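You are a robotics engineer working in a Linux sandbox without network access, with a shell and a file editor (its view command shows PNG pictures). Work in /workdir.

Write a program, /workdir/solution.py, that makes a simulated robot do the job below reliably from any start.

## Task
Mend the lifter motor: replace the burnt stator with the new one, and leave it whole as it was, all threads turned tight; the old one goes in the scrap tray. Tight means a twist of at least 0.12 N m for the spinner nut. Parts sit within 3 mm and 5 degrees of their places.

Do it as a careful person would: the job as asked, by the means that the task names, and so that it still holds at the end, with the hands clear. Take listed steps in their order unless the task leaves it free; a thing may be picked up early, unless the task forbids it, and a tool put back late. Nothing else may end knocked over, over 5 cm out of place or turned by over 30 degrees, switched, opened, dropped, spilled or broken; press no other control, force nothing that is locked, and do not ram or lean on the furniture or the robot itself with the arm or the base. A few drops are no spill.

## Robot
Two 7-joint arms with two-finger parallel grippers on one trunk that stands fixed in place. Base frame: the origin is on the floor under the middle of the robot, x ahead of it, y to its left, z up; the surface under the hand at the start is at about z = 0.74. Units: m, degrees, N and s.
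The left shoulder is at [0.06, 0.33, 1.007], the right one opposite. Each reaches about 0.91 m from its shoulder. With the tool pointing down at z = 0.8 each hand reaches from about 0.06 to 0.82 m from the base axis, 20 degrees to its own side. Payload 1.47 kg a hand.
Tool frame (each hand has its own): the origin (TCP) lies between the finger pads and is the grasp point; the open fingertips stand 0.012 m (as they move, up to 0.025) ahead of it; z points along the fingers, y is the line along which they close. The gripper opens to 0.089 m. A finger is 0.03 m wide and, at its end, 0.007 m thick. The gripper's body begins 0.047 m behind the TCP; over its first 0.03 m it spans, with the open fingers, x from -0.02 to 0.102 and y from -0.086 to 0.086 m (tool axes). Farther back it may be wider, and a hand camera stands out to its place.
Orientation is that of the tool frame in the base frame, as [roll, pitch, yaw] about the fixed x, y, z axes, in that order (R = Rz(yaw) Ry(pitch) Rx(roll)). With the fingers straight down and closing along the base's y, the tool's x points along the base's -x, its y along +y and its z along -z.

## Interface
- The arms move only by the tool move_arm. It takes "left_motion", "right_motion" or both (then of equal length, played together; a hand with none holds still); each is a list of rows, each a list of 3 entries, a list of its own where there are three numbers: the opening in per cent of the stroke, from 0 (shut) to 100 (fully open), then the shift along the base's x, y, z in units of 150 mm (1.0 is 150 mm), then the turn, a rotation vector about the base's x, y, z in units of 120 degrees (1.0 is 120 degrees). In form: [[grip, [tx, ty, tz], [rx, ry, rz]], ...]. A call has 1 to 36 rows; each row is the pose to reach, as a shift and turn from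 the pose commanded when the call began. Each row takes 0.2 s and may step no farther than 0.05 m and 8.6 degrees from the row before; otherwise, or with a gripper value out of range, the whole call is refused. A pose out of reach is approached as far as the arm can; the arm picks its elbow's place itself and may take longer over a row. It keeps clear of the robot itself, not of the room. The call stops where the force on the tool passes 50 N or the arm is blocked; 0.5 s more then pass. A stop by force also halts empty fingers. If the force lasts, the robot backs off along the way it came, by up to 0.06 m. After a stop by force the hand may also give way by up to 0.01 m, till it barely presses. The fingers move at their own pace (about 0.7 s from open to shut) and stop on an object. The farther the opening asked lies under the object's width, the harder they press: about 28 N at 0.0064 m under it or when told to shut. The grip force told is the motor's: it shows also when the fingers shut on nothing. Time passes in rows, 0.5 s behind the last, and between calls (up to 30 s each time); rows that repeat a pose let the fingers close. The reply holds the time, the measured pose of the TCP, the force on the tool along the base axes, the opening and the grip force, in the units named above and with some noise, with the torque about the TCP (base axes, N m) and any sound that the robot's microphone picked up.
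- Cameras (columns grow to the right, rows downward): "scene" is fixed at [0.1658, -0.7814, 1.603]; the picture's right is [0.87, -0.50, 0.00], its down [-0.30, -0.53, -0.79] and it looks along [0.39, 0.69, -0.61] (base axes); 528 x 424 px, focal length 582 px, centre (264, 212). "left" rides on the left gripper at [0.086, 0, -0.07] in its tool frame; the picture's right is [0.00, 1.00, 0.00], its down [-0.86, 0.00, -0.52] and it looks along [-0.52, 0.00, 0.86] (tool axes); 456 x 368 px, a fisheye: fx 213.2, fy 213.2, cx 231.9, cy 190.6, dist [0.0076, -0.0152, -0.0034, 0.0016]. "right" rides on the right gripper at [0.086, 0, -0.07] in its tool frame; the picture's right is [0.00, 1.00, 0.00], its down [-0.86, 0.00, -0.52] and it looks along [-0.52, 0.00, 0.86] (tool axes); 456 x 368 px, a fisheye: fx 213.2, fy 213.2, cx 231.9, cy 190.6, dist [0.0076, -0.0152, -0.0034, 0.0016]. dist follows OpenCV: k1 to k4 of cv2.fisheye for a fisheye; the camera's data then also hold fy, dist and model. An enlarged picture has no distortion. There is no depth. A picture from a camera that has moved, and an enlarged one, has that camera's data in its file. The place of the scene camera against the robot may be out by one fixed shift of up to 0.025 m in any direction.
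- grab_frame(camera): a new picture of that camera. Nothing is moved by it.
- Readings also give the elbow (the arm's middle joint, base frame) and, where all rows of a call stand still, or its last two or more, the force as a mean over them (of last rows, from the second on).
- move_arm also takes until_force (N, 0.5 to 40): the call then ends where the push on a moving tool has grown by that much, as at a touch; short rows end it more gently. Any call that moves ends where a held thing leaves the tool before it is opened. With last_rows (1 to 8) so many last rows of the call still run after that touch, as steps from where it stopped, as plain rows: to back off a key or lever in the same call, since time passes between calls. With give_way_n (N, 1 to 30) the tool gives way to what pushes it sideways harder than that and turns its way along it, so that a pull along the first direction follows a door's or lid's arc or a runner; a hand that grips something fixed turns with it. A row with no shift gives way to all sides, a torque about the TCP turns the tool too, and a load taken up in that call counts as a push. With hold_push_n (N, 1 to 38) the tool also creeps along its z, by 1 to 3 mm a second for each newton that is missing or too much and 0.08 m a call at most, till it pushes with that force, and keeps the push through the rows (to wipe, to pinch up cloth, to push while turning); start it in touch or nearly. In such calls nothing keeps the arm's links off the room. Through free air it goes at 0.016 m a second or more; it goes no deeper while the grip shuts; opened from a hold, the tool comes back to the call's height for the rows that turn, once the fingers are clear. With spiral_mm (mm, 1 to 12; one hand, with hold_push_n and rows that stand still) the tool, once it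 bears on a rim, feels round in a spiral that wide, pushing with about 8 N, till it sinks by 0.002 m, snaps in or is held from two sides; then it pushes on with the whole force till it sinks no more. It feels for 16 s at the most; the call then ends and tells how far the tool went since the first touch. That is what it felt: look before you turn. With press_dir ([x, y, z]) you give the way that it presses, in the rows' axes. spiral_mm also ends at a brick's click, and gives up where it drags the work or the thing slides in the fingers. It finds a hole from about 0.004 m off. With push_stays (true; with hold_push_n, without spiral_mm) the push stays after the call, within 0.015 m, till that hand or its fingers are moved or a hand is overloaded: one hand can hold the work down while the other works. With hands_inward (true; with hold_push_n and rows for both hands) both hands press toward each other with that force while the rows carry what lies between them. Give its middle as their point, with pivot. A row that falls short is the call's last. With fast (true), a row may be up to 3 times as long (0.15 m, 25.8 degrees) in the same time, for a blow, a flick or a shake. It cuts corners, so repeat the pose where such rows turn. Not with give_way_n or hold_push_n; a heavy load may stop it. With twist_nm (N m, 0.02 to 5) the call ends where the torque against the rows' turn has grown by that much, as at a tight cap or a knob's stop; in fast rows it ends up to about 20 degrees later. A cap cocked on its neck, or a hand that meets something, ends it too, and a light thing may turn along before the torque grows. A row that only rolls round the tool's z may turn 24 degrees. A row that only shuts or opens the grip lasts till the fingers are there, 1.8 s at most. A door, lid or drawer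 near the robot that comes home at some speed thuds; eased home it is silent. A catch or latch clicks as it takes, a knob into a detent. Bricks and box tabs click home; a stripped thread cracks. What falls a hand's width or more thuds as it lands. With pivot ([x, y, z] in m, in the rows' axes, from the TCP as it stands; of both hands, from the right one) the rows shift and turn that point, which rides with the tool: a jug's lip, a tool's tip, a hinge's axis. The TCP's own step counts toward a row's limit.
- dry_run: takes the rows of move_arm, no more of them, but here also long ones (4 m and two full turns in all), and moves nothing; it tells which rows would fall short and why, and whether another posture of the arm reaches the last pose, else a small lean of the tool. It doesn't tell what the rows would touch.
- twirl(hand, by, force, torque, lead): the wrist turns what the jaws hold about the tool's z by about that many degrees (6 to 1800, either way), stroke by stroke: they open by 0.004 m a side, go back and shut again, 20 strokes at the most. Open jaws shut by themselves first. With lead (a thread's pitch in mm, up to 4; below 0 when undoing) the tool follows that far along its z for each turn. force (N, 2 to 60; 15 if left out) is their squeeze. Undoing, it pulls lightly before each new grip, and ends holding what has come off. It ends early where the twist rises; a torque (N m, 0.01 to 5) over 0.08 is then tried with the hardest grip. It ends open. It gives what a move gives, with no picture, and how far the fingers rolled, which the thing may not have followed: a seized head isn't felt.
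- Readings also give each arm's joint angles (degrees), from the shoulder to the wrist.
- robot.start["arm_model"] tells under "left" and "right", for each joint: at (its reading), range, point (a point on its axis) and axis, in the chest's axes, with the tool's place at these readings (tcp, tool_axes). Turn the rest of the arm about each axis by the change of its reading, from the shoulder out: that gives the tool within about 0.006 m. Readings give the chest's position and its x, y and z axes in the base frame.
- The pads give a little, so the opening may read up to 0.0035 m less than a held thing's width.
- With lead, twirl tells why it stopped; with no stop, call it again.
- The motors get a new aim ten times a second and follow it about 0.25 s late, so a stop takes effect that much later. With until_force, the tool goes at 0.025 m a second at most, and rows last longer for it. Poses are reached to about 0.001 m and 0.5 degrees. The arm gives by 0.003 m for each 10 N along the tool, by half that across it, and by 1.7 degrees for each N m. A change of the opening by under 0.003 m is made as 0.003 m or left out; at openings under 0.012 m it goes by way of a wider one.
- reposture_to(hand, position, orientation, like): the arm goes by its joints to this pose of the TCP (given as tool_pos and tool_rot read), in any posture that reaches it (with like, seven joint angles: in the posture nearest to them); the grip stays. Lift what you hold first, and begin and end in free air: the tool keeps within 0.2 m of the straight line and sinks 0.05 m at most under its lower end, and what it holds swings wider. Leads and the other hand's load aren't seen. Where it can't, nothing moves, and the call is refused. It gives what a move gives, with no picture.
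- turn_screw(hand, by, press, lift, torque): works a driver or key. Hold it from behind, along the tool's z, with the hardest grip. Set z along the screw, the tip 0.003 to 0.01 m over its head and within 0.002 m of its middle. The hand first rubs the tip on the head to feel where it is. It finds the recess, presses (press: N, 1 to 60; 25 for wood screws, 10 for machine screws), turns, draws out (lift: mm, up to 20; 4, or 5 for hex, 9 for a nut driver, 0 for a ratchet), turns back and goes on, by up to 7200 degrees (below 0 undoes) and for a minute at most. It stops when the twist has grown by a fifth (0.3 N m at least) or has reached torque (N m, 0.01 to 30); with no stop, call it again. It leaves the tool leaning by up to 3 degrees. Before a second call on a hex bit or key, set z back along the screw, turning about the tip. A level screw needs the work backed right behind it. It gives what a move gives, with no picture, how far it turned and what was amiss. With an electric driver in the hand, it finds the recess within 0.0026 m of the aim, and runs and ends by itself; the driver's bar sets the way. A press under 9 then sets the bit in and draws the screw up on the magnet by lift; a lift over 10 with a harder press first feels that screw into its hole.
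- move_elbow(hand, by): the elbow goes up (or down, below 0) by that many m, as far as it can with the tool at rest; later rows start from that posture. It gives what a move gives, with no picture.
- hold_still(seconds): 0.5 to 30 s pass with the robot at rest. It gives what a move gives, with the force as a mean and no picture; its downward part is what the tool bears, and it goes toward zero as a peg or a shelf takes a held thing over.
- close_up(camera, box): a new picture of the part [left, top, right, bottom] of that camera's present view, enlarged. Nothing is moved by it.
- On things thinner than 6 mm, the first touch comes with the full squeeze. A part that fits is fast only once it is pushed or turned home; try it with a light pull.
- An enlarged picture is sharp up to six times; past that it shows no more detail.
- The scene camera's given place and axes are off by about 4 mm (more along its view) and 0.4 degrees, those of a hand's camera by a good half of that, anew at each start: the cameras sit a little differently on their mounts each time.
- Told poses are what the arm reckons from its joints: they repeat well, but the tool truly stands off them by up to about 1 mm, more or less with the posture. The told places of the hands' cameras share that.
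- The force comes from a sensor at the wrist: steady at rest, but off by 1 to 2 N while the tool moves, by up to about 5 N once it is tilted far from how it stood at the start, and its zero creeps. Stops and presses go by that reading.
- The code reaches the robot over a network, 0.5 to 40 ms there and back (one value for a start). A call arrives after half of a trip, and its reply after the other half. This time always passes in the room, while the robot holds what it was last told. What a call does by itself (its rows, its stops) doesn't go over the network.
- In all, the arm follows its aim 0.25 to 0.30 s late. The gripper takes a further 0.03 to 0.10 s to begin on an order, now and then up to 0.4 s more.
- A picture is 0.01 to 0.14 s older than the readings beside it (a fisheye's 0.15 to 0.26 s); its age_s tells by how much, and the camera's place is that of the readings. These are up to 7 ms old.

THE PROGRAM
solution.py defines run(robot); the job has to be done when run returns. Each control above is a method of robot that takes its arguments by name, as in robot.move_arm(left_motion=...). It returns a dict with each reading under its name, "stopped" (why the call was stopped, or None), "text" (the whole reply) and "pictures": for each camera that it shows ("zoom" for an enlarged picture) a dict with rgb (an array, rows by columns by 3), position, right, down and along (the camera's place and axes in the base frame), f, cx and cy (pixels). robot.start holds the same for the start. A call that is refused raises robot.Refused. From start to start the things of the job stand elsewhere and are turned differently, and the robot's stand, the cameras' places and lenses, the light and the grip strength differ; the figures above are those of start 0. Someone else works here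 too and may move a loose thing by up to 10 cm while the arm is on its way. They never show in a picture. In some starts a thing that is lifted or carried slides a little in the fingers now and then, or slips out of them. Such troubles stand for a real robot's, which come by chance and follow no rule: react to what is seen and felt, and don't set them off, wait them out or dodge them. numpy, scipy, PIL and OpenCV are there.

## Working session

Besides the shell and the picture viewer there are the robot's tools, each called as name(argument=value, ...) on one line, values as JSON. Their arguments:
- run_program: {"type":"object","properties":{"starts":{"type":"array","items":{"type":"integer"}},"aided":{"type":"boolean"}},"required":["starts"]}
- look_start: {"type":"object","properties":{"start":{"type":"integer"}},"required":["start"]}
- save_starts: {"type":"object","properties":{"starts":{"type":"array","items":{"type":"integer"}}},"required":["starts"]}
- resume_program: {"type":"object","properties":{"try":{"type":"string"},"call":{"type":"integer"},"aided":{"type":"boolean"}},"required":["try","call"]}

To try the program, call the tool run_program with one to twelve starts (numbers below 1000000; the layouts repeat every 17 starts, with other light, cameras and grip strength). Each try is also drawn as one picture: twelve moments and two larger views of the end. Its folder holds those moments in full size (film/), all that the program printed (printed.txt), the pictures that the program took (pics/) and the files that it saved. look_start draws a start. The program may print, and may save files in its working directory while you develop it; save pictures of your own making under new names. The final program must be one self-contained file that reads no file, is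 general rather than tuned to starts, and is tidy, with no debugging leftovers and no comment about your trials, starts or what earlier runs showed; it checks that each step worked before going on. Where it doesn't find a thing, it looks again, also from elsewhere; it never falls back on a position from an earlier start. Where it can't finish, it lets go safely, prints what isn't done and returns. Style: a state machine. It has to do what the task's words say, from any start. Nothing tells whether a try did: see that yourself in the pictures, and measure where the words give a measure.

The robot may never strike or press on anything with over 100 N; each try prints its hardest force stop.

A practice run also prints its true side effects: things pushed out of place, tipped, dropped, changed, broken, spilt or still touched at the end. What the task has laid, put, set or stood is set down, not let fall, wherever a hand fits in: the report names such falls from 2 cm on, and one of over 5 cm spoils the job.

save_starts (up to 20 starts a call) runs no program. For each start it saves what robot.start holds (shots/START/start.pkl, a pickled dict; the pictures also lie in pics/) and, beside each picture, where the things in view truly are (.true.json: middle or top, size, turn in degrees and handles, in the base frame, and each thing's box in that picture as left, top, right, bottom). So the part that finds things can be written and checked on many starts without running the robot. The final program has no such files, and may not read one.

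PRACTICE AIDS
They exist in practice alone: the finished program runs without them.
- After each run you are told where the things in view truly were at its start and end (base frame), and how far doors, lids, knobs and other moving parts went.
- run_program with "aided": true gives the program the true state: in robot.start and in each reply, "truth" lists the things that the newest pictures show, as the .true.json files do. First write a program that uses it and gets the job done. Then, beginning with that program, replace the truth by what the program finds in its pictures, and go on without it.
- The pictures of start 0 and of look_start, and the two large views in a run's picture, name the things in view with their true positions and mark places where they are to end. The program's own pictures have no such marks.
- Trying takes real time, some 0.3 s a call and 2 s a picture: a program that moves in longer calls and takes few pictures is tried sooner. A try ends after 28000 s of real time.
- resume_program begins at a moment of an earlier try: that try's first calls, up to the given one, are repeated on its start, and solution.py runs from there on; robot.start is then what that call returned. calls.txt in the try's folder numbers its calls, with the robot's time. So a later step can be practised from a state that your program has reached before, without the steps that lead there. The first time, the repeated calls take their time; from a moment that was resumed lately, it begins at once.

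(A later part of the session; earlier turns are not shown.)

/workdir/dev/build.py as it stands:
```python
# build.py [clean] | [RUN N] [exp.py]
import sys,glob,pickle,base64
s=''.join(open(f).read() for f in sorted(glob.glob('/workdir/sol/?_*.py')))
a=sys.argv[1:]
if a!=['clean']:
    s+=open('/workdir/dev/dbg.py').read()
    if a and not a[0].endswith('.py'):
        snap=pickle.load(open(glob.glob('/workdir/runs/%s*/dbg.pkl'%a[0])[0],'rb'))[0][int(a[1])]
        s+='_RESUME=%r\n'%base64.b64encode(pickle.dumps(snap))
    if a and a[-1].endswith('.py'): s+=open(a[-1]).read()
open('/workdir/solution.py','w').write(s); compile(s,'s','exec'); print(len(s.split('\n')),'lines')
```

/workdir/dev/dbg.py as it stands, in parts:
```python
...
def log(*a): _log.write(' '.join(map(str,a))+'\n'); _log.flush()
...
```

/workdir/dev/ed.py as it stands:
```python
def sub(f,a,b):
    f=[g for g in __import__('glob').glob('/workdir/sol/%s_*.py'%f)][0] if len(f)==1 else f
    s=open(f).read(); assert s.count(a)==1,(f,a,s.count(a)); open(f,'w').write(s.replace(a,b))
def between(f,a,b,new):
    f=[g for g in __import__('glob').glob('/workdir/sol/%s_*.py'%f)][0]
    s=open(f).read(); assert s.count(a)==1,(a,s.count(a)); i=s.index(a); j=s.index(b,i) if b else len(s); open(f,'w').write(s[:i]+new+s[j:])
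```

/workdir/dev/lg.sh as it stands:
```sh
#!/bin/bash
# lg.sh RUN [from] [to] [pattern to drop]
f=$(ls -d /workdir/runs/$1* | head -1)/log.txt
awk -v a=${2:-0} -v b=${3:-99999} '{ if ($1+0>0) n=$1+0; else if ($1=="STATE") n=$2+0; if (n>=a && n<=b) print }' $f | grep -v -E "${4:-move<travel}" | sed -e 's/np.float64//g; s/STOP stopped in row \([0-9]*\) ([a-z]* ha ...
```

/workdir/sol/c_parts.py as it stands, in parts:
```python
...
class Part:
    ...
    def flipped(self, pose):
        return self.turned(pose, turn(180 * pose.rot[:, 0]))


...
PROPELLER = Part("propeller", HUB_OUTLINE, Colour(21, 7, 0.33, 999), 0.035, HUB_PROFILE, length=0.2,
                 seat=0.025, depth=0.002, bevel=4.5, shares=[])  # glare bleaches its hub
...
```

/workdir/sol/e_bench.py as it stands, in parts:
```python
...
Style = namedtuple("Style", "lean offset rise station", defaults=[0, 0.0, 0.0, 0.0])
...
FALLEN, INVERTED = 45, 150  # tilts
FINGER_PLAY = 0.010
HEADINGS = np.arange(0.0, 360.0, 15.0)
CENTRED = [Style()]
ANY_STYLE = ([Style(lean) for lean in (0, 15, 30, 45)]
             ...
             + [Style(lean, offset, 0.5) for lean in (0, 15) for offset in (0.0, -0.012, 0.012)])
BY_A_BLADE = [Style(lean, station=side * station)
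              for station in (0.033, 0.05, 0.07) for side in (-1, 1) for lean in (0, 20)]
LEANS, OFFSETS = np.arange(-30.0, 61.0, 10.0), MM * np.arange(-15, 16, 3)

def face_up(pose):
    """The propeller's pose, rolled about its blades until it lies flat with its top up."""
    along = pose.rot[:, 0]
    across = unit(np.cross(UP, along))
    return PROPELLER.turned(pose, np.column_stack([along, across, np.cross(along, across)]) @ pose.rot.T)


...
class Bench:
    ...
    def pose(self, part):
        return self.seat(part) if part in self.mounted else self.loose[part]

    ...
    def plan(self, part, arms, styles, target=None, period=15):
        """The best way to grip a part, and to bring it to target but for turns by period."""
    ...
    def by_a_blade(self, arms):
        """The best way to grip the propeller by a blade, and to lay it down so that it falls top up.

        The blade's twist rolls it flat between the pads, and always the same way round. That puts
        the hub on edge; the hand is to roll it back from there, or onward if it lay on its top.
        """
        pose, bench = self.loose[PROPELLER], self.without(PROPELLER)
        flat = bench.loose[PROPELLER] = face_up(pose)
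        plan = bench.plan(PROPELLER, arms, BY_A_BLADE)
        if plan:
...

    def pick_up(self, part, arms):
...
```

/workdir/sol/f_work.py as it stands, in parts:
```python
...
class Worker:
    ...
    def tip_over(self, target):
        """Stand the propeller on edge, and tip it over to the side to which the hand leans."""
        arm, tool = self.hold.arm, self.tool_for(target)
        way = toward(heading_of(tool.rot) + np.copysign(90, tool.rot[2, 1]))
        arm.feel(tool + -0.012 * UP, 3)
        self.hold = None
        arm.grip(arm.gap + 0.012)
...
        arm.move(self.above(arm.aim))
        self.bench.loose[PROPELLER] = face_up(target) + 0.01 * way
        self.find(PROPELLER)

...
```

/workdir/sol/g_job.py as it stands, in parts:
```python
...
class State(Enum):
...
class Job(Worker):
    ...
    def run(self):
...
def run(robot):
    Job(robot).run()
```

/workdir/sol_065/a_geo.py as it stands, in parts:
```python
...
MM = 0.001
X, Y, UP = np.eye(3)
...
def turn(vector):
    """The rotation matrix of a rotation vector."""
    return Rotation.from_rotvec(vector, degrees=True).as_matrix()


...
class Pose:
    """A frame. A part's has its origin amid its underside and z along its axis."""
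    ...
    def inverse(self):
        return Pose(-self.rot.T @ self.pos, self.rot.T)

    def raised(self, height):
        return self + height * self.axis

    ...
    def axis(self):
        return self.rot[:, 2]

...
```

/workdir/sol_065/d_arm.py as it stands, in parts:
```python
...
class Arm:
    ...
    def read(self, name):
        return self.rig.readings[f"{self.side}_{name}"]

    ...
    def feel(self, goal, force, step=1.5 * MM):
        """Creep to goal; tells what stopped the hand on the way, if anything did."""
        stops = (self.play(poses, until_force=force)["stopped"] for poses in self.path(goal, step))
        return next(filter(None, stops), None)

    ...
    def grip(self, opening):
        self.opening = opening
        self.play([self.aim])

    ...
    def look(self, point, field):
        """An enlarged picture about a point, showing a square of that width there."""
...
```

```bash
cd /workdir && W=200 dev/lg.sh 075 362 392 'FIT' | head -28; echo;  W=200 dev/lg.sh 075 424 450 'FIT|feel<lower<reach|move<reach' | head -22; echo;  W=200 dev/lg.sh 075 672 694 'FIT|move<reach'| head -20
```

```text
 362 move<travel<hover L 4 [0.5777, 0.0834, 0.8711] [-179.8, -24.9, -25.4] J7 4.8 E1.28 F [-0.77, -0.39, -0.15] g 0.0887 
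 PLAN propeller (173.6, 'left', 'head', 265, 'lean', 20, 'off', 40, 'turn', 0.0)
 365 move<travel<reach L 13 [0.6341, 0.112, 0.8711] [-179.8, -20.0, -94.6] J7 -80.7 E1.22 F [-0.28, 0.11, -0.59] g 0.0276 
 368 move<reach<take L 4 [0.634, 0.112, 0.8711] [-179.8, -20.0, -94.6] J7 -80.7 E1.22 F [-0.17, 0.11, -0.66] g 0.0276 
 369 feel<lower<reach L 17 [0.6345, 0.1113, 0.8157] [-179.8, -20.0, -94.6] J7 -81.5 E1.20 F [-0.13, 0.03, -0.61] g 0.0276 {'uf': 6} 
 372 move<reach<take L 4 [0.6345, 0.1113, 0.8157] [-179.8, -20.0, -94.6] J7 -81.5 E1.20 F [-0.19, 0.03, -0.58] g 0.0276 
 373 feel<reach<take L 15 [0.6345, 0.1113, 0.786] [-179.8, -20.0, -94.6] J7 -81.9 E1.19 F [-0.26, 0.46, -0.43] g 0.0276 {'uf': 4} 
 374 grip<grasp<take L 4 [0.6345, 0.1114, 0.7861] [-179.8, -20.0, -94.6] J7 -81.9 E1.19 F [-0.12, 0.59, -0.17] g 0.0 
 375 move<lift<take L 6 [0.6339, 0.1112, 0.871] [-179.8, -20.0, -94.6] J7 -80.5 E1.22 F [-0.34, 0.19, -0.22] g 0.0 
 376 move<travel<set_down L 17 [0.6366, 0.2631, 0.8714] [-164.0, -19.2, -5.5] J7 30.6 E1.27 F [-0.86, -0.3, -0.08] g 0.0 
 377 feel<lower<set_down L 18 [0.6374, 0.2626, 0.8132] [-164.0, -19.2, -5.5] J7 35.4 E1.25 F [-0.71, -0.36, 0.09] g 0.0 {'uf': 6} 
 379 feel<tip_over<tip_over L 26 [0.6368, 0.2628, 0.7822] [-164.0, -19.2, -5.5] J7 38.1 E1.24 F [-0.6, -0.4, 0.4] g 0.0 {'uf': 3} TOUCH23
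 380 grip<tip_over<tip_over L 4 [0.6373, 0.2629, 0.7829] [-163.9, -19.2, -5.5] J7 38.1 E1.24 F [-0.38, 0.64, 1.63] g 0.012 
 381 feel<tip_over<tip_over L 17 [0.636, 0.2381, 0.7914] [-164.0, -19.2, -5.5] J7 39.6 E1.24 F [-0.87, -0.64, 0.04] g 0.012 {'uf': 4} 
 382 move<tip_over<tip_over L 5 [0.6365, 0.2374, 0.871] [-164.0, -19.2, -5.5] J7 33.1 E1.27 F [-1.04, -0.32, 0.17] g 0.012 
 383 move<travel<approach_motor L 9 [0.6897, 0.0796, 0.8765] [179.8, -0.1, -21.7] J7 2.0 E1.16 F [-0.32, -0.15, -0.38] g 0.0887 
 384 SEAT propeller False not 0.32 rise -1.7 yaw 89.6 true [0.754, 0.764]
 385 move<travel<hover L 9 [0.633, 0.2659, 0.8712] [-179.9, -24.9, -6.5] J7 0.7 E1.28 F [-0.65, -0.13, 0.22] g 0.0887 
 388 move<travel<hover L 8 [0.5682, 0.1281, 0.9854] [180.0, -24.9, -21.6] J7 -0.3 E1.30 F [-0.82, -0.68, 0.04] g 0.0887 
 390 move<travel<hover L 7 [0.5766, 0.0834, 0.8714] [179.9, -25.0, -25.5] J7 4.9 E1.28 F [-0.37, -0.61, -0.38] g 0.0887 

 425 move<travel<travel L 9 [0.4797, 0.36, 1.0002] [-179.7, -15.0, -0.3] J7 -6.0 E1.30 F [-1.0, -0.04, 0.15] g 0.0887 
 426 move<travel<reach R 16 [0.5556, 0.1215, 0.8702] [-179.9, -0.1, 82.5] J7 -53.4 E1.16 F [0.03, 0.38, -0.25] g 0.0279 
 433 feel<reach<take R 15 [0.556, 0.1226, 0.7823] [-179.9, -0.1, 82.5] J7 -54.5 E1.13 F [-0.08, -0.31, -0.12] g 0.0279 {'uf': 4} 
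 434 grip<grasp<take R 4 [0.5598, 0.122, 0.79] [179.4, -0.6, 82.2] J7 -54.5 E1.13 F [0.84, -2.45, 6.19] g 0.0029 
 435 move<lift<take R 6 [0.5563, 0.1221, 0.8638] [-180.0, -0.1, 82.5] J7 -53.3 E1.15 F [-0.12, -0.47, -0.06] g 0.0008 
 436 move<lift<take R 4 [0.5594, 0.1218, 0.871] [179.4, -0.3, 82.0] J7 -52.8 E1.16 F [-0.03, -0.27, -0.14] g 0.0008 
 437 move<travel<set_down R 9 [0.6454, -0.0601, 0.8713] [-165.0, 0.3, 89.9] J7 -75.2 E1.10 F [-0.07, -0.47, 0.34] g 0.0008 
 438 feel<lower<set_down R 19 [0.6456, -0.0601, 0.8099] [-165.0, 0.3, 89.9] J7 -77.0 E1.10 F [0.39, -0.29, -0.02] g 0.0008 {'uf': 6} 
 440 feel<tip_over<tip_over R 26 [0.6467, -0.06, 0.7904] [-165.0, 0.3, 89.9] J7 -77.2 E1.09 F [0.8, -0.6, 1.0] g 0.0008 {'uf': 3} STOP stopped in row 16 (right hand): the force on the tool change 
 441 grip<tip_over<tip_over R 4 [0.6453, -0.06, 0.7903] [-165.0, 0.3, 89.9] J7 -77.3 E1.09 F [0.41, -0.28, 0.13] g 0.0127 
 442 feel<tip_over<tip_over R 16 [0.6659, -0.0612, 0.7874] [-165.2, 0.2, 89.9] J7 -72.4 E1.02 F [0.4, -0.1, 0.0] g 0.0127 {'uf': 4} 
 443 move<tip_over<tip_over R 6 [0.6634, -0.0622, 0.8158] [-165.1, 0.2, 89.9] J7 -71.1 E1.03 F [0.3, -0.4, 0.0] g 0.0127 
 444 move<tip_over<tip_over R 5 [0.6622, -0.0623, 0.8328] [-165.4, -0.2, 89.8] J7 -69.8 E1.06 F [0.3, -0.3, -0.1] g 0.0127 
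LOST the right arm fell short of its goal
 445 move<recover<_EXPERIMENT R 4 [0.6607, -0.0634, 0.862] [-165.7, 0.0, 89.8] J7 -68.3 E1.06 F [0.3, -0.3, 0.2] g 0.0127 
 446 move<recover<_EXPERIMENT R 4 [0.66, -0.0634, 0.8652] [-165.8, 0.0, 89.8] J7 -68.1 E1.06 F [0.3, 0.0, 0.2] g 0.0127 
 447 move<relax<relax R 7 [0.6593, -0.0638, 0.8694] [-165.7, 0.0, 89.8] J7 -68.1 E1.06 F [0.2, -0.3, 0.0] g 0.0127 
 448 move<relax<relax R 7 [0.6573, -0.0642, 0.8801] [-165.8, 0.0, 89.8] J7 -67.8 E1.07 F [0.4, -0.1, 0.0] g 0.0127 
 449 relax<relax<recover R 0 [0.4794, -0.3599, 0.9999] [-180.0, -15.1, -0.1] J7 0.9 E1.30 F [-0.3, -0.3, 0.3] g 0.0127 {'position': [0.48, -0.3597, 1.0], 'orientation': [180.0, -14.999999999999996, 0.
 450 move<travel<travel R 4 [0.4799, -0.3598, 1.0] [179.9, -15.0, 0.0] J7 0.9 E1.30 F [-0.22, -0.33, -0.17] g 0.0127 

 673 move<travel<reach L 15 [0.5647, 0.2366, 0.8705] [-180.0, 0.0, -84.4] J7 -67.6 E1.27 F [-0.71, -0.2, -0.66] g 0.0276 
 676 feel<lower<reach L 18 [0.5653, 0.2367, 0.8122] [-180.0, 0.0, -84.4] J7 -64.9 E1.26 F [-0.43, -0.36, -0.49] g 0.0276 {'uf': 6} 
 680 feel<reach<take L 16 [0.5652, 0.2366, 0.7815] [-180.0, 0.0, -84.4] J7 -63.3 E1.25 F [-0.45, -0.37, -0.52] g 0.0276 {'uf': 4} 
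 681 grip<grasp<take L 4 [0.5626, 0.2366, 0.7845] [179.4, -0.1, -84.8] J7 -64.1 E1.25 F [-6.7, 0.97, 5.26] g 0.0025 
 682 move<lift<take L 6 [0.5648, 0.2365, 0.8686] [180.0, 0.0, -84.4] J7 -67.6 E1.27 F [-1.06, -0.45, -0.52] g 0.0008 
 683 move<travel<set_down L 4 [0.5647, 0.2367, 0.8707] [180.0, 0.0, -84.4] J7 -67.7 E1.27 F [-0.86, -0.51, -0.79] g 0.0008 
 684 move<travel<set_down L 6 [0.6342, 0.1994, 0.8716] [-165.2, -0.2, -90.0] J7 -62.5 E1.26 F [-0.79, -0.84, -0.45] g 0.0008 
 685 feel<lower<set_down L 19 [0.6348, 0.1999, 0.8106] [-165.2, -0.2, -90.0] J7 -58.2 E1.24 F [-1.06, -0.76, -0.62] g 0.0008 {'uf': 6} 
 687 feel<tip_over<tip_over L 26 [0.6349, 0.1996, 0.797] [-165.3, -0.2, -90.0] J7 -57.1 E1.24 F [-1.2, -0.8, 0.1] g 0.0008 {'uf': 3} TOUCH11
 688 grip<tip_over<tip_over L 4 [0.6349, 0.1996, 0.797] [-165.3, -0.2, -90.0] J7 -57.1 E1.24 F [-1.01, -0.82, -0.18] g 0.0127 
 689 feel<tip_over<tip_over L 17 [0.6101, 0.1995, 0.7885] [-165.3, -0.2, -90.0] J7 -55.0 E1.24 F [-1.24, -0.72, -0.33] g 0.0127 {'uf': 4} 
 690 move<tip_over<tip_over L 6 [0.6095, 0.1997, 0.8716] [-165.3, -0.2, -90.0] J7 -62.4 E1.27 F [-1.41, -0.52, -0.39] g 0.0127 
 691 move<travel<approach_motor L 14 [0.6905, 0.0792, 0.8765] [180.0, -0.2, -21.9] J7 4.3 E1.16 F [-0.62, -0.59, -0.6] g 0.0887 
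 692 SEAT propeller False not 0.31 rise -1.5 yaw 89.6 true [0.754, 0.764]
 693 move<travel<hover L 7 [0.5759, 0.1671, 0.8713] [179.9, -25.2, -17.7] J7 5.1 E1.29 F [-1.01, -0.85, -0.23] g 0.0887 
```

```bash
cd /workdir && python - <<'E'
exec(open('dev/ed.py').read())
sub('e','''BY_A_BLADE = [Style(lean, station=side * station)
              for station in (0.033, 0.05, 0.07) for side in (-1, 1) for lean in (0, 20)]
''','''BY_A_BLADE = [Style(station=side * station) for station in (0.033, 0.05, 0.07) for side in (-1, 1)]
''')
sub('e','''            roll = np.copysign(15, plan.grip.pos[0] * pose.axis[2])
            stance = Pose(0.0115 * UP, turn(roll * X) @ flat.rot.T @ pose.rot).raised(-PROPELLER.waist)
            return plan._replace(grip=pose.inverse() @ flat @ plan.grip, stance=stance, thin=True)
''','''            sense = np.copysign(1.0, plan.grip.pos[0] * pose.axis[2])
            middle = Pose((0, sense * TIPPING_WAY, 0.0115), turn(sense * 15 * X) @ flat.rot.T @ pose.rot)
            return plan._replace(grip=pose.inverse() @ flat @ plan.grip,
                                 stance=middle.raised(-PROPELLER.waist), thin=True)
''')
sub('e','''FINGER_PLAY = 0.010
''','''FINGER_PLAY = 0.010
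TIPPING_WAY = 0.010  # of the propeller, as it falls flat from its edge
''')
sub('f','''        arm.feel(tool + 0.025 * way, 4, step=2 * MM)
''','''        for goal in tool, tool + 0.025 * way:
            arm.feel(goal, 4, step=2 * MM)
''')
sub('f','''face_up(target) + 0.01 * way''','''face_up(target) + TIPPING_WAY * way''')
E
cat > dev/x_flip.py <<'E'
def _EXPERIMENT(j):
    b=j.bench; P=PROPELLER; T=lambda:_T['lifter propeller']; n=[0]
    fit=j.handlers[State.FIT]
    tip=j.tip_over; info={}
    def tip_over(target):
        a=j.hold.arm; a.look(a.pose.raised(0.02).pos,0.16); held=T()['tilt']; gap=a.gap; st=j.hold.pose.pos[0]
        try: tip(target)
        finally: log('ROUND',a.side,'station %.3f'%st,'gap',gap,'from %.0f'%target.tilt,'held',held,'to',T()['tilt'],'seen',P in b.loose and round(b.loose[P].tilt),'moved',np.round(face_up(target).inverse()(T()['centre'])/MM))
    j.tip_over=tip_over
    def f(part):
        if part is P and n[0]<3:
            n[0]+=1; j.attempts.clear(); log('SPOIL')
            b.loose[P]=P.flipped(b.loose[P]); return
        fit(part)
        if part is P: log('FITTED true tilt',T()['tilt']); raise SystemExit
    j.handlers[State.FIT]=f
    j.run()
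E
python dev/build.py dev/x_flip.py; python dev/t_bev.py
```

```text
2063 lines
none ['051_start505', '054_start611', '059_start802', '059_start807', '061_start906', '062_start123456', '065_start4104']
[('054_start605', np.float64(0.38)), ('057_start700', np.float64(0.37)), ('061_start903', np.float64(0.32)), ('061_start911', np.float64(0.32)), ('065_start4109', np.float64(0.32)), ('065_start4111', np.float64(0.32)), ('059_start810', np.float64(0.3)), ('062_start78901', np.float64(0.3))]
```

run_program(starts=[0,1,2,3,4,5], aided=true)

```text
start 0: the program ran to its end; ended at 916 s after 420 calls; force stops 0; side effects: none; picture: runs/076_start0/film.png
truly, at the start (base frame, m): new stator middle [0.596, -0.175, 0.761], turned 148.0 degrees; lifter propeller middle [0.64, 0.03, 0.808], turned -90.0 degrees; propeller washer middle [0.64, 0.03, 0.816], turned -90.0 degrees; motor bell middle [0.64, 0.03, 0.804], turned -90.0 degrees; spinner nut middle [0.64, 0.03, 0.832], turned -90.0 degrees; scrap tray top [0.704, -0.086, 0.758], turned 122.0 degrees; motor boom middle [0.64, 0.096, 0.774], turned -90.0 degrees; motor repair board middle [0.64, 0.03, 0.755], turned -90.0 degrees
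truly, at the end (base frame, m): new stator middle [0.641, 0.03, 0.785], turned 180.0 degrees; lifter propeller middle [0.64, 0.029, 0.808], turned -87.0 degrees; propeller washer middle [0.55, -0.079, 0.757], turned -121.0 degrees; motor bell middle [0.64, 0.03, 0.804], turned -90.0 degrees; spinner nut middle [0.554, -0.02, 0.766], turned -19.0 degrees; burnt stator middle [0.706, -0.085, 0.765], turned -87.0 degrees; scrap tray top [0.704, -0.086, 0.758], turned 122.0 degrees; motor boom middle [0.64, 0.095, 0.774], turned -90.0 degrees; motor repair board middle [0.64, 0.03, 0.755], turned -90.0 degrees; scrap tray middle [0.704, -0.086, 0.766], turned 122.0 degrees; motor repair leaflet middle [0.884, 0.064, 0.873], turned -90.0 degrees; orange crew t-shirt middle [0.399, -0.55, 0.77], its own corners (two of the hem, then the upper outer ends) [[0.321, -0.529, 0.742], [0.387, -0.579, 0.745], [0.386, -0.636, 0.741], [0.343, -0.461, 0.741]], the middle of its top edge [0.497, -0.575, 0.749], 18% lying open
Traceback (most recent call last):
  File "solution.py", line 2041, in run
    try: _EXPERIMENT(j) if _EXPERIMENT else j.run()
         ~~~~~~~~~~~^^^
  File "solution.py", line 2062, in _EXPERIMENT
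    j.run()
    ~~~~~^^
  File "solution.py", line 1690, in run
    self.handlers[state](part)
    ~~~~~~~~~~~~~~~~~~~~^^^^^^
  File "solution.py", line 2060, in f
    if part is P: log('FITTED true tilt',T()['tilt']); raise SystemExit
                                                       ^^^^^^^^^^^^^^^^
SystemExit

start 1: the program ran to its end; ended at 571 s after 204 calls; force stops 0; side effects: none; picture: runs/076_start1/film.png
truly, at the start (base frame, m): new stator middle [0.708, 0.103, 0.761], turned 44.0 degrees; lifter propeller middle [0.74, 0.18, 0.808], turned -90.0 degrees; propeller washer middle [0.74, 0.18, 0.816], turned -90.0 degrees; motor bell middle [0.74, 0.18, 0.804], turned -90.0 degrees; spinner nut middle [0.74, 0.18, 0.832], turned -90.0 degrees; scrap tray top [0.751, -0.054, 0.754], turned -57.0 degrees; motor boom middle [0.74, 0.245, 0.774], turned -90.0 degrees; motor repair board middle [0.74, 0.18, 0.755], turned -90.0 degrees
truly, at the end (base frame, m): new stator middle [0.708, 0.103, 0.761], turned 44.0 degrees; lifter propeller middle [0.7, 0.23, 0.759], turned -88.0 degrees; propeller washer middle [0.67, 0.05, 0.757], turned -96.0 degrees; motor bell middle [0.65, 0.301, 0.777], turned -75.0 degrees; spinner nut middle [0.659, 0.132, 0.766], turned 2.0 degrees; burnt stator middle [0.74, 0.18, 0.785], turned -90.0 degrees; scrap tray top [0.751, -0.055, 0.754], turned -57.0 degrees; orange crew t-shirt middle [0.498, -0.4, 0.77], its own corners (two of the hem, then the upper outer ends) [[0.421, -0.379, 0.742], [0.487, -0.429, 0.745], [0.486, -0.486, 0.741], [0.443, -0.311, 0.741]], the middle of its top edge [0.597, -0.425, 0.749], 18% lying open; motor boom middle [0.74, 0.246, 0.774], turned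 -90.0 degrees; motor repair board middle [0.74, 0.18, 0.755], turned -90.0 degrees
Setback while trying to unscrew the spinner nut: the left arm stopped in row 10 (left hand): the held thing left the tool; the commanded pose is now the measured one.
Setback while trying to lay the burnt stator in the scrap tray: the fingers did not get hold of the burnt stator.
Setback while trying to lay the burnt stator in the scrap tray: the fingers did not get hold of the burnt stator.
Setback while trying to lay the burnt stator in the scrap tray: the fingers did not get hold of the burnt stator.
Setback while trying to lay the burnt stator in the scrap tray: the fingers did not get hold of the burnt stator.
Setback while trying to lay the burnt stator in the scrap tray: the fingers did not get hold of the burnt stator.
Setback while trying to lay the burnt stator in the scrap tray: the fingers did not get hold of the burnt stator.
Setback while trying to lay the burnt stator in the scrap tray: the fingers did not get hold of the burnt stator.
Setback while trying to lay the burnt stator in the scrap tray: the fingers did not get hold of the burnt stator.
Not done: could not lay the burnt stator in the scrap tray, nor do what follows.

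start 2: the program ran to its end; ended at 819 s after 384 calls; force stops 0; side effects: none; picture: runs/076_start2/film.png
truly, at the start (base frame, m): new stator middle [0.689, -0.028, 0.761], turned -99.0 degrees; lifter propeller middle [0.69, 0.08, 0.808], turned -90.0 degrees; propeller washer middle [0.69, 0.08, 0.816], turned -90.0 degrees; motor bell middle [0.69, 0.08, 0.804], turned -90.0 degrees; spinner nut middle [0.69, 0.08, 0.832], turned -90.0 degrees; scrap tray top [0.784, 0.0, 0.758], turned -147.0 degrees; motor boom middle [0.69, 0.146, 0.774], turned -90.0 degrees; motor repair board middle [0.69, 0.08, 0.755], turned -90.0 degrees
truly, at the end (base frame, m): new stator middle [0.691, 0.08, 0.785], turned -120.0 degrees; lifter propeller middle [0.691, 0.079, 0.808], turned -89.0 degrees; propeller washer middle [0.601, -0.05, 0.757], turned -98.0 degrees; motor bell middle [0.69, 0.08, 0.804], turned -91.0 degrees; spinner nut middle [0.61, 0.01, 0.766], turned -48.0 degrees; burnt stator middle [0.785, 0.0, 0.765], turned -117.0 degrees; scrap tray top [0.784, 0.0, 0.758], turned -147.0 degrees; motor boom middle [0.69, 0.145, 0.774], turned -90.0 degrees; motor repair board middle [0.69, 0.08, 0.755], turned -90.0 degrees; scrap tray middle [0.784, 0.0, 0.766], turned -147.0 degrees; orange crew t-shirt middle [0.449, -0.5, 0.77], its own corners (two of the hem, then the upper outer ends) [[0.371, -0.479, 0.742], [0.437, -0.529, 0.745], [0.436, -0.586, 0.741], [0.393, -0.411, 0.741]], the middle of its top edge [0.547, -0.525, 0.749], 18% lying open; motor repair leaflet middle [0.963, 0.008, 0.873], turned -87.0 degrees
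Traceback (most recent call last):
  File "solution.py", line 2041, in run
    try: _EXPERIMENT(j) if _EXPERIMENT else j.run()
         ~~~~~~~~~~~^^^
  File "solution.py", line 2062, in _EXPERIMENT
    j.run()
    ~~~~~^^
  File "solution.py", line 1690, in run
    self.handlers[state](part)
    ~~~~~~~~~~~~~~~~~~~~^^^^^^
  File "solution.py", line 2060, in f
    if part is P: log('FITTED true tilt',T()['tilt']); raise SystemExit
                                                       ^^^^^^^^^^^^^^^^
SystemExit

start 3: the program ran to its end; ended at 956 s after 422 calls; force stops 0; side effects: none; picture: runs/076_start3/film.png
truly, at the start (base frame, m): new stator middle [0.682, -0.035, 0.761], turned -144.0 degrees; lifter propeller middle [0.69, 0.08, 0.808], turned -90.0 degrees; propeller washer middle [0.69, 0.08, 0.816], turned -90.0 degrees; motor bell middle [0.69, 0.08, 0.804], turned -90.0 degrees; spinner nut middle [0.69, 0.08, 0.832], turned -90.0 degrees; scrap tray top [0.773, -0.114, 0.758], turned 12.0 degrees; scrap tray middle [0.773, -0.114, 0.766], turned 12.0 degrees; motor repair board middle [0.69, 0.08, 0.755], turned -90.0 degrees
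truly, at the end (base frame, m): new stator middle [0.691, 0.08, 0.785], turned -151.0 degrees; lifter propeller middle [0.691, 0.081, 0.808], turned 91.0 degrees; propeller washer middle [0.612, -0.051, 0.757], turned -103.0 degrees; motor bell middle [0.69, 0.08, 0.804], turned -89.0 degrees; spinner nut middle [0.611, 0.009, 0.766], turned -69.0 degrees; burnt stator middle [0.773, -0.114, 0.765], turned -33.0 degrees; scrap tray top [0.773, -0.114, 0.758], turned 12.0 degrees; motor boom middle [0.69, 0.146, 0.774], turned -90.0 degrees; motor repair board middle [0.691, 0.08, 0.755], turned -90.0 degrees; scrap tray middle [0.773, -0.114, 0.766], turned 12.0 degrees; motor repair leaflet middle [0.957, 0.056, 0.873], turned -89.0 degrees; orange crew t-shirt middle [0.449, -0.5, 0.77], its own corners (two of the hem, then the upper outer ends) [[0.371, -0.479, 0.742], [0.437, -0.529, 0.745], [0.436, -0.586, 0.741], [0.393, -0.411, 0.741]], the middle of its top edge [0.547, -0.525, 0.749], 18% lying open
Setback while trying to stand the propeller up: the left arm stopped in row 5 (left hand): the held thing left the tool; the commanded pose is now the measured one.
Traceback (most recent call last):
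  File "solution.py", line 2041, in run
    try: _EXPERIMENT(j) if _EXPERIMENT else j.run()
         ~~~~~~~~~~~^^^
  File "solution.py", line 2062, in _EXPERIMENT
    j.run()
    ~~~~~^^
  File "solution.py", line 1690, in run
    self.handlers[state](part)
    ~~~~~~~~~~~~~~~~~~~~^^^^^^
  File "solution.py", line 2060, in f
    if part is P: log('FITTED true tilt',T()['tilt']); raise SystemExit
                                                       ^^^^^^^^^^^^^^^^
SystemExit

start 4: the program ran to its end; ended at 935 s after 433 calls; force stops 1, the hardest at 50 N; side effects: none; picture: runs/076_start4/film.png
truly, at the start (base frame, m): new stator middle [0.72, -0.189, 0.756], turned 40.0 degrees; lifter propeller middle [0.64, 0.03, 0.808], turned -90.0 degrees; propeller washer middle [0.64, 0.03, 0.816], turned -90.0 degrees; motor bell middle [0.64, 0.03, 0.804], turned -90.0 degrees; spinner nut middle [0.64, 0.03, 0.832], turned -90.0 degrees; scrap tray top [0.735, -0.081, 0.758], turned -5.0 degrees; motor boom middle [0.64, 0.096, 0.774], turned -90.0 degrees; motor repair board middle [0.64, 0.03, 0.755], turned -90.0 degrees
truly, at the end (base frame, m): new stator middle [0.641, 0.03, 0.785], turned -180.0 degrees; lifter propeller middle [0.641, 0.03, 0.808], turned -90.0 degrees; propeller washer middle [0.551, -0.08, 0.757], turned -106.0 degrees; motor bell middle [0.641, 0.03, 0.804], turned -90.0 degrees; spinner nut middle [0.57, -0.02, 0.766], turned -110.0 degrees; burnt stator middle [0.736, -0.08, 0.765], turned -35.0 degrees; scrap tray top [0.735, -0.081, 0.758], turned -5.0 degrees; motor boom middle [0.641, 0.096, 0.774], turned -90.0 degrees; motor repair board middle [0.641, 0.03, 0.755], turned -90.0 degrees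; scrap tray middle [0.735, -0.081, 0.766], turned -5.0 degrees; motor repair leaflet middle [0.906, 0.028, 0.873], turned -87.0 degrees; orange crew t-shirt middle [0.399, -0.55, 0.77], its own corners (two of the hem, then the upper outer ends) [[0.321, -0.529, 0.742], [0.387, -0.579, 0.745], [0.386, -0.636, 0.741], [0.343, -0.461, 0.741]], the middle of its top edge [0.497, -0.575, 0.749], 18% lying open
Setback while trying to stand the propeller up: the propeller is no longer where it was.
Traceback (most recent call last):
  File "solution.py", line 2041, in run
    try: _EXPERIMENT(j) if _EXPERIMENT else j.run()
         ~~~~~~~~~~~^^^
  File "solution.py", line 2062, in _EXPERIMENT
    j.run()
    ~~~~~^^
  File "solution.py", line 1690, in run
    self.handlers[state](part)
    ~~~~~~~~~~~~~~~~~~~~^^^^^^
  File "solution.py", line 2060, in f
    if part is P: log('FITTED true tilt',T()['tilt']); raise SystemExit
                                                       ^^^^^^^^^^^^^^^^
SystemExit

start 5: the program ran to its end; ended at 822 s after 382 calls; force stops 0; side effects: none; picture: runs/076_start5/film.png
truly, at the start (base frame, m): new stator middle [0.776, 0.071, 0.761], turned 101.0 degrees; lifter propeller middle [0.69, 0.08, 0.808], turned -90.0 degrees; propeller washer middle [0.69, 0.08, 0.816], turned -90.0 degrees; motor bell middle [0.69, 0.08, 0.804], turned -90.0 degrees; spinner nut middle [0.69, 0.08, 0.832], turned -90.0 degrees; scrap tray top [0.727, -0.155, 0.753], turned -16.0 degrees; motor boom middle [0.69, 0.146, 0.774], turned -90.0 degrees; orange crew t-shirt middle [0.449, -0.5, 0.77], its own corners (two of the hem, then the upper outer ends) [[0.371, -0.479, 0.742], [0.437, -0.529, 0.745], [0.436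, -0.586, 0.741], [0.393, -0.411, 0.741]], the middle of its top edge [0.547, -0.525, 0.749], 18% lying open; scrap tray middle [0.727, -0.156, 0.761], turned -16.0 degrees; motor repair board middle [0.69, 0.08, 0.755], turned -90.0 degrees
truly, at the end (base frame, m): new stator middle [0.69, 0.079, 0.785], turned 91.0 degrees; lifter propeller middle [0.69, 0.08, 0.808], turned -90.0 degrees; propeller washer middle [0.6, -0.052, 0.757], turned -103.0 degrees; motor bell middle [0.69, 0.08, 0.804], turned -90.0 degrees; spinner nut middle [0.609, 0.01, 0.766], turned -134.0 degrees; burnt stator middle [0.728, -0.159, 0.759], turned -45.0 degrees; scrap tray top [0.727, -0.157, 0.753], turned -14.0 degrees; motor boom middle [0.69, 0.145, 0.774], turned -90.0 degrees; motor repair board middle [0.69, 0.08, 0.755], turned -90.0 degrees; motor repair leaflet middle [0.946, 0.099, 0.873], turned -90.0 degrees; scrap tray middle [0.727, -0.158, 0.761], turned -14.0 degrees; orange crew t-shirt middle [0.449, -0.5, 0.77], its own corners (two of the hem, then the upper outer ends) [[0.371, -0.479, 0.742], [0.437, -0.529, 0.745], [0.436, -0.586, 0.741], [0.393, -0.411, 0.741]], the middle of its top edge [0.547, -0.525, 0.749], 18% lying open
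Traceback (most recent call last):
  File "solution.py", line 2041, in run
    try: _EXPERIMENT(j) if _EXPERIMENT else j.run()
         ~~~~~~~~~~~^^^
  File "solution.py", line 2062, in _EXPERIMENT
    j.run()
    ~~~~~^^
  File "solution.py", line 1690, in run
    self.handlers[state](part)
    ~~~~~~~~~~~~~~~~~~~~^^^^^^
  File "solution.py", line 2060, in f
    if part is P: log('FITTED true tilt',T()['tilt']); raise SystemExit
                                                       ^^^^^^^^^^^^^^^^
SystemExit
```

```bash
cd /workdir && for d in runs/076*; do echo $d; grep -E "ROUND|PRINT Set|PRINT Not|Error|BEVEL prop|SPOIL|FITTED|SHOVE" $d/log.txt | cut -c1-200; done
```

```text
runs/076_start0
  130 BEVEL propeller 0.00 true tilt 0
SPOIL
  229 BEVEL propeller 0.63 true tilt 180
ROUND left station 0.050 gap 0.0012 from 165 held 93 to 180 seen 180 moved [-2.  8. -2.]
  261 BEVEL propeller 0.00 true tilt 0
ROUND right station 0.033 gap 0.0021 from 165 held 102 to 0 seen 0 moved [ -2. -15.  -2.]
SPOIL
  294 BEVEL propeller 0.65 true tilt 180
ROUND right station 0.033 gap 0.0021 from 165 held 87 to 180 seen 180 moved [ -0. -12.  -2.]
  326 BEVEL propeller 0.00 true tilt 0
ROUND right station 0.033 gap 0.0016 from 165 held 100 to 0 seen 0 moved [ -0. -13.  -2.]
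SPOIL
  360 BEVEL propeller 0.57 true tilt 180
ROUND right station 0.033 gap 0.0016 from 165 held 89 to 180 seen 180 moved [ -0. -11.  -2.]
  392 BEVEL propeller 0.00 true tilt 6
ROUND right station 0.033 gap 0.0016 from 165 held 100 to 6 seen 0 moved [ -2. -14.  -1.]
FITTED true tilt 0
    if part is P: log('FITTED true tilt',T()['tilt']); raise SystemExit
runs/076_start1
PRINT Setback while trying to unscrew the spinner nut: the left arm stopped in row 10 (left hand): the held thing left the tool; the commanded pose is now the measured one.
PRINT Setback while trying to lay the burnt stator in the scrap tray: the fingers did not get hold of the burnt stator.
PRINT Setback while trying to lay the burnt stator in the scrap tray: the fingers did not get hold of the burnt stator.
PRINT Setback while trying to lay the burnt stator in the scrap tray: the fingers did not get hold of the burnt stator.
PRINT Setback while trying to lay the burnt stator in the scrap tray: the fingers did not get hold of the burnt stator.
PRINT Setback while trying to lay the burnt stator in the scrap tray: the fingers did not get hold of the burnt stator.
PRINT Setback while trying to lay the burnt stator in the scrap tray: the fingers did not get hold of the burnt stator.
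PRINT Setback while trying to lay the burnt stator in the scrap tray: the fingers did not get hold of the burnt stator.
PRINT Setback while trying to lay the burnt stator in the scrap tray: the fingers did not get hold of the burnt stator.
PRINT Not done: could not lay the burnt stator in the scrap tray, nor do what follows.
runs/076_start2
SPOIL
  215 BEVEL propeller 0.70 true tilt 180
ROUND left station -0.033 gap 0.002 from 165 held 88 to 180 seen 180 moved [  3. -13.  -3.]
  242 BEVEL propeller 0.00 true tilt 0
ROUND left station 0.033 gap 0.0015 from 165 held 100 to 0 seen 0 moved [ -0. -13.  -3.]
SPOIL
  269 BEVEL propeller 0.57 true tilt 180
ROUND left station 0.033 gap 0.002 from 165 held 87 to 180 seen 180 moved [  1. -13.  -3.]
  296 BEVEL propeller 0.00 true tilt 0
ROUND left station 0.050 gap 0.0009 from 165 held 95 to 0 seen 0 moved [ -1. -12.  -3.]
SPOIL
  325 BEVEL propeller 0.77 true tilt 180
ROUND left station 0.033 gap 0.002 from 165 held 87 to 180 seen 180 moved [  1. -13.  -3.]
  352 BEVEL propeller 0.00 true tilt 0
ROUND left station 0.033 gap 0.0015 from 165 held 100 to 0 seen 0 moved [ -1. -13.  -3.]
FITTED true tilt 0
    if part is P: log('FITTED true tilt',T()['tilt']); raise SystemExit
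runs/076_start3
SPOIL
  223 BEVEL propeller 0.60 true tilt 180
ROUND left station -0.070 gap 0.0009 from 165 held 94 to 180 seen 180 moved [  2. -10.  -3.]
PRINT Setback while trying to stand the propeller up: the left arm stopped in row 5 (left hand): the held thing left the tool; the commanded pose is now the measured one.
  256 BEVEL propeller 0.58 true tilt 180
ROUND left station 0.033 gap 0.0 from 165 held 180 to 180 seen 180 moved [32.  2. -3.]
  284 BEVEL propeller 0.00 true tilt 0
ROUND left station 0.033 gap 0.0011 from 165 held 100 to 0 seen 0 moved [ 1. 14. -3.]
SPOIL
  313 BEVEL propeller 0.57 true tilt 180
ROUND left station 0.033 gap 0.002 from 165 held 89 to 180 seen 180 moved [ 1. 14. -3.]
  341 BEVEL propeller 0.00 true tilt 0
ROUND left station 0.033 gap 0.0015 from 165 held 99 to 0 seen 0 moved [ 1. 14. -3.]
SPOIL
  370 BEVEL propeller 0.55 true tilt 180
ROUND left station 0.033 gap 0.0015 from 165 held 88 to 180 seen 180 moved [-0. 13. -3.]
  396 BEVEL propeller 0.00 true tilt 0
ROUND left station 0.033 gap 0.0015 from 165 held 99 to 0 seen 0 moved [-0. 14. -3.]
FITTED true tilt 0
    if part is P: log('FITTED true tilt',T()['tilt']); raise SystemExit
runs/076_start4
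  173 BEVEL propeller 0.00 true tilt 0
SPOIL
  228 BEVEL propeller 0.63 true tilt 180
ROUND left station 0.033 gap 0.0025 from 165 held 85 to 180 seen 180 moved [-1. 17. -2.]
PRINT Setback while trying to stand the propeller up: the propeller is no longer where it was.
  251 BEVEL propeller 0.58 true tilt 180
  280 BEVEL propeller 0.00 true tilt 0
ROUND left station -0.033 gap 0.0021 from 165 held 101 to 0 seen 0 moved [  1. -14.  -2.]
SPOIL
  312 BEVEL propeller 0.93 true tilt 180
ROUND right station 0.033 gap 0.0025 from 165 held 87 to 180 seen 180 moved [ 1. 13. -2.]
  344 BEVEL propeller 0.00 true tilt 0
ROUND right station 0.033 gap 0.0015 from 165 held 99 to 0 seen 0 moved [ 3. 25. -2.]
SPOIL
  374 BEVEL propeller 0.58 true tilt 180
ROUND left station 0.033 gap 0.0025 from 165 held 86 to 180 seen 180 moved [  1. -13.  -2.]
  405 BEVEL propeller 0.00 true tilt 0
ROUND right station 0.033 gap 0.0011 from 165 held 98 to 0 seen 0 moved [ 2. 15. -2.]
FITTED true tilt 0
    if part is P: log('FITTED true tilt',T()['tilt']); raise SystemExit
runs/076_start5
SPOIL
  214 BEVEL propeller 0.60 true tilt 180
ROUND left station -0.033 gap 0.0021 from 165 held 86 to 180 seen 180 moved [  4. -14.  -2.]
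  242 BEVEL propeller 0.00 true tilt 0
ROUND left station 0.050 gap 0.0008 from 165 held 97 to 0 seen 0 moved [ -2. -12.  -2.]
SPOIL
  271 BEVEL propeller 0.70 true tilt 180
ROUND left station 0.033 gap 0.0021 from 165 held 89 to 180 seen 180 moved [  0. -12.  -2.]
  298 BEVEL propeller 0.00 true tilt 0
ROUND left station 0.033 gap 0.0013 from 165 held 99 to 0 seen 0 moved [ -1. -13.  -2.]
SPOIL
  327 BEVEL propeller 0.62 true tilt 180
ROUND left station 0.033 gap 0.0021 from 165 held 89 to 180 seen 180 moved [  0. -11.  -2.]
  355 BEVEL propeller 0.00 true tilt 0
ROUND left station 0.033 gap 0.0016 from 165 held 100 to 0 seen 0 moved [ -1. -13.  -2.]
FITTED true tilt 0
    if part is P: log('FITTED true tilt',T()['tilt']); raise SystemExit
```

```bash
cd /workdir && grep -n "STATE\|FOUND" runs/076_start1/log.txt | cut -c1-150 | head -24; W=230 dev/lg.sh 076_start1 108 150 'FIT <genexpr>' | head -50
```

```text
1:STATE 0 SURVEY bell t 0.0
27:  FOUND new stator [0.7078 0.1043 0.7516] tilt 0 0.72/0.72/0.86*/0.88 was None err [-0.2  1.3 -2.4] tt 0
34:  FOUND scrap tray [ 0.7512 -0.0537  0.7502] tilt 10 0.30/0.65* was None err [ 0.2  0.2 -0. ] tt 10
35:STATE 32 UNSCREW spinner nut t 48.6
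74:  FOUND spinner nut [0.6589 0.133  0.7539] tilt 0 1.00*/1.00*/1.00/1.00 was None err [-0.1  1.   0.4] tt 0
75:STATE 64 LIFT_OFF washer t 248.6
92:STATE 78 LIFT_OFF propeller t 278.0
110:STATE 94 PULL_OFF bell t 311.8
140:STATE 121 SCRAP burnt stator t 373.1
154:STATE 132 SCRAP burnt stator t 398.4
167:STATE 142 SCRAP burnt stator t 422.3
180:STATE 152 SCRAP burnt stator t 446.3
193:STATE 162 SCRAP burnt stator t 470.2
206:STATE 172 SCRAP burnt stator t 494.1
219:STATE 182 SCRAP burnt stator t 518.7
232:STATE 192 SCRAP burnt stator t 542.7
 108 feel<lift<pull_off R 6 [0.7319, 0.1762, 0.8342] [179.7, -44.8, 30.2] J7 30.8 E1.08 F [0.04, -0.11, -0.49] g 0.0413 {'uf': 8} 
 109 move<lift<pull_off R 8 [0.7324, 0.1767, 0.8688] [179.7, -44.8, 30.2] J7 29.1 E1.10 F [0.04, -0.16, -0.62] g 0.0413 
 110 move<pull_off<_EXPERIMENT L 5 [0.7394, 0.3009, 0.8464] [149.7, 0.4, 0.3] J7 -17.6 E1.14 F [-0.41, 0.19, 0.59] g 0.0 
 111 move<pull_off<_EXPERIMENT L 4 [0.74, 0.3005, 0.8546] [149.5, 0.0, 0.3] J7 -17.5 E1.14 F [-0.01, 0.22, 0.36] g 0.0 
 112 move<travel<travel L 11 [0.4804, 0.3596, 1.0001] [-179.9, -15.1, -0.2] J7 -4.1 E1.30 F [-0.68, 0.18, 0.52] g 0.0 
 113 move<travel<set_down R 7 [0.6435, 0.2941, 0.8369] [179.8, -44.9, 45.6] J7 18.8 E1.06 F [0.03, 0.3, -0.55] g 0.0413 
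 114 feel<lower<set_down R 11 [0.6434, 0.294, 0.8073] [179.8, -44.9, 45.6] J7 19.1 E1.04 F [0.05, -0.06, -0.46] g 0.0413 {'uf': 6} 
 115 FIT measure_hold bell 0.94 [0.6499 0.3005 0.7668] tilt 0.5 yaw 14.0 moved [ 0.7 0.7 -8.3] err [ 0. -0.3 -0.2] tt 0 yaw -76.0
 HOLD bell True 0.20/0.94* 0.94*/0.94 shift [-5. -0.1 6.6] turn 0.0 err [-0.1 -0.3 -0.3] tt 0
 116 feel<set_down<park R 19 [0.6438, 0.2936, 0.7948] [179.8, -45.1, 46.3] J7 17.9 E1.03 F [0.6, -0.2, 0.3] g 0.0413 {'uf': 3} STOP stopped in row 12 (right hand): the force on the tool change 
 117 grip<release<set_down R 4 [0.6438, 0.2936, 0.7948] [179.8, -45.1, 46.4] J7 17.9 E1.03 F [0.07, -0.17, -0.05] g 0.0521 
 118 move<set_down<park R 5 [0.6432, 0.2933, 0.8428] [179.8, -45.0, 46.4] J7 17.3 E1.06 F [0.09, -0.22, -0.04] g 0.0521 
 state 118 REVIEW burnt stator t 365.9
 119 move<travel<travel R 21 [0.4803, -0.3598, 0.9999] [179.8, -14.8, 0.0] J7 -2.5 E1.30 F [-0.25, -0.51, -0.01] g 0.0521 
 120 move<travel<hover L 9 [0.6116, 0.2079, 0.9829] [180.0, -24.9, -12.6] J7 0.1 E1.30 F [0.1, 0.16, 0.48] g 0.0888 
STATE 121 SCRAP burnt stator t 373.1
 PLAN burnt stator (80.8, 'right', 'head', 30, 'lean', 45, 'off', -16, 'turn', -120.0)
 122 move<travel<travel L 9 [0.4803, 0.3596, 0.9998] [179.9, -15.2, -0.2] J7 -4.3 E1.30 F [-0.45, 0.53, 0.42] g 0.0888 
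 123 move<travel<reach R 19 [0.7319, 0.176, 0.8434] [179.6, -44.7, 29.9] J7 30.2 E1.09 F [0.47, 0.34, -0.06] g 0.0439 
 124 FIT measure_motor burnt stator 0.43 [0.74 0.1808 0.7714] tilt 0.4 yaw 0.2 moved [ 0.3 0.6 -5.9] err [-0. 0.7 -6.6] tt 0 yaw -90.0
 125 move<reach<take R 4 [0.7325, 0.1767, 0.8433] [-180.0, -45.1, 28.6] J7 32.0 E1.09 F [0.17, -0.2, -0.14] g 0.0439 
 126 feel<reach<take R 20 [0.7328, 0.1766, 0.802] [-180.0, -45.1, 28.6] J7 33.5 E1.06 F [0.08, -0.02, -0.06] g 0.0439 {'uf': 4} 
 127 grip<grasp<take R 4 [0.7328, 0.1764, 0.8018] [179.8, -44.9, 28.7] J7 33.3 E1.06 F [0.22, 0.15, -0.05] g 0.0415 
PRINT Setback while trying to lay the burnt stator in the scrap tray: the fingers did not get hold of the burnt stator.
 128 grip<recover<_EXPERIMENT R 4 [0.7328, 0.1764, 0.8018] [179.8, -44.9, 28.7] J7 33.3 E1.06 F [0.13, 0.0, -0.05] g 0.0511 
 129 move<recover<_EXPERIMENT R 5 [0.7323, 0.1766, 0.8437] [179.8, -44.9, 28.7] J7 31.6 E1.09 F [0.08, -0.24, -0.12] g 0.0511 
 state 129 REVIEW burnt stator t 391.6
 130 move<travel<travel R 19 [0.4802, -0.3598, 0.9999] [179.8, -14.9, -0.2] J7 -1.9 E1.30 F [-0.49, -0.27, -0.11] g 0.0511 
 131 move<travel<hover L 9 [0.6123, 0.2087, 0.9775] [-179.8, -25.0, -12.6] J7 0.5 E1.30 F [0.26, 0.1, 0.32] g 0.0888 
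STATE 132 SCRAP burnt stator t 398.4
 PLAN burnt stator (81.3, 'right', 'head', 29, 'lean', 45, 'off', -16, 'turn', -120.0)
 133 move<travel<travel L 9 [0.4801, 0.3593, 0.9999] [180.0, -15.3, -0.1] J7 -4.3 E1.30 F [-0.54, 0.54, 0.33] g 0.0888 
 134 move<travel<reach R 19 [0.7322, 0.1766, 0.8428] [-180.0, -44.7, 28.6] J7 31.8 E1.09 F [0.48, 0.35, 0.0] g 0.0444 
 135 FIT measure_motor burnt stator 0.45 [0.7397 0.1808 0.7707] tilt 0.3 yaw -1.1 moved [-0.3 0. -0.7] err [-0.3 0.8 -7.3] tt 0 yaw -90.0
 136 feel<reach<take R 20 [0.732, 0.1766, 0.8013] [-180.0, -44.7, 29.0] J7 32.5 E1.06 F [0.07, -0.03, 0.02] g 0.0444 {'uf': 4} 
 137 grip<grasp<take R 4 [0.7322, 0.1761, 0.8014] [179.9, -44.7, 29.0] J7 32.6 E1.06 F [0.36, -0.47, 0.01] g 0.0413 
PRINT Setback while trying to lay the burnt stator in the scrap tray: the fingers did not get hold of the burnt stator.
 138 grip<recover<_EXPERIMENT R 4 [0.7322, 0.1761, 0.8015] [179.9, -44.7, 29.0] J7 32.6 E1.06 F [0.05, -0.14, -0.02] g 0.0509 
 139 move<recover<_EXPERIMENT R 5 [0.7319, 0.1768, 0.8434] [179.9, -44.7, 29.0] J7 30.9 E1.09 F [-0.09, -0.19, 0.08] g 0.0509 
 state 139 REVIEW burnt stator t 415.5
 140 move<travel<travel R 19 [0.4797, -0.3595, 0.9999] [179.8, -14.9, 0.1] J7 -3.4 E1.30 F [-0.58, -0.36, -0.21] g 0.0509 
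 141 move<travel<hover L 9 [0.6118, 0.2084, 0.9764] [180.0, -25.1, -12.7] J7 -0.1 E1.30 F [0.23, -0.06, 0.76] g 0.0888 
STATE 142 SCRAP burnt stator t 422.3
 PLAN burnt stator (81.3, 'right', 'head', 29, 'lean', 45, 'off', -16, 'turn', -120.0)
 143 move<travel<travel L 9 [0.4803, 0.3597, 1.0004] [179.9, -15.2, -0.3] J7 -4.7 E1.30 F [-0.59, 0.2, 0.58] g 0.0888 
 144 move<travel<reach R 19 [0.7323, 0.1765, 0.8434] [179.9, -44.8, 29.1] J7 32.5 E1.09 F [0.45, 0.25, -0.23] g 0.0449 
 145 FIT measure_motor burnt stator 0.45 [0.7397 0.1809 0.771 ] tilt 0.3 yaw -0.9 moved [0. 0.1 0.3] err [-0.3 0.9 -7. ] tt 0 yaw -90.0
 146 feel<reach<take R 20 [0.7318, 0.1768, 0.8016] [179.9, -44.8, 29.1] J7 34.1 E1.06 F [-0.03, -0.03, -0.11] g 0.0449 {'uf': 4} 
 147 grip<grasp<take R 4 [0.7321, 0.1764, 0.8017] [179.8, -44.8, 29.1] J7 34.2 E1.06 F [0.02, -0.43, -0.05] g 0.0408 
PRINT Setback while trying to lay the burnt stator in the scrap tray: the fingers did not get hold of the burnt stator.
```

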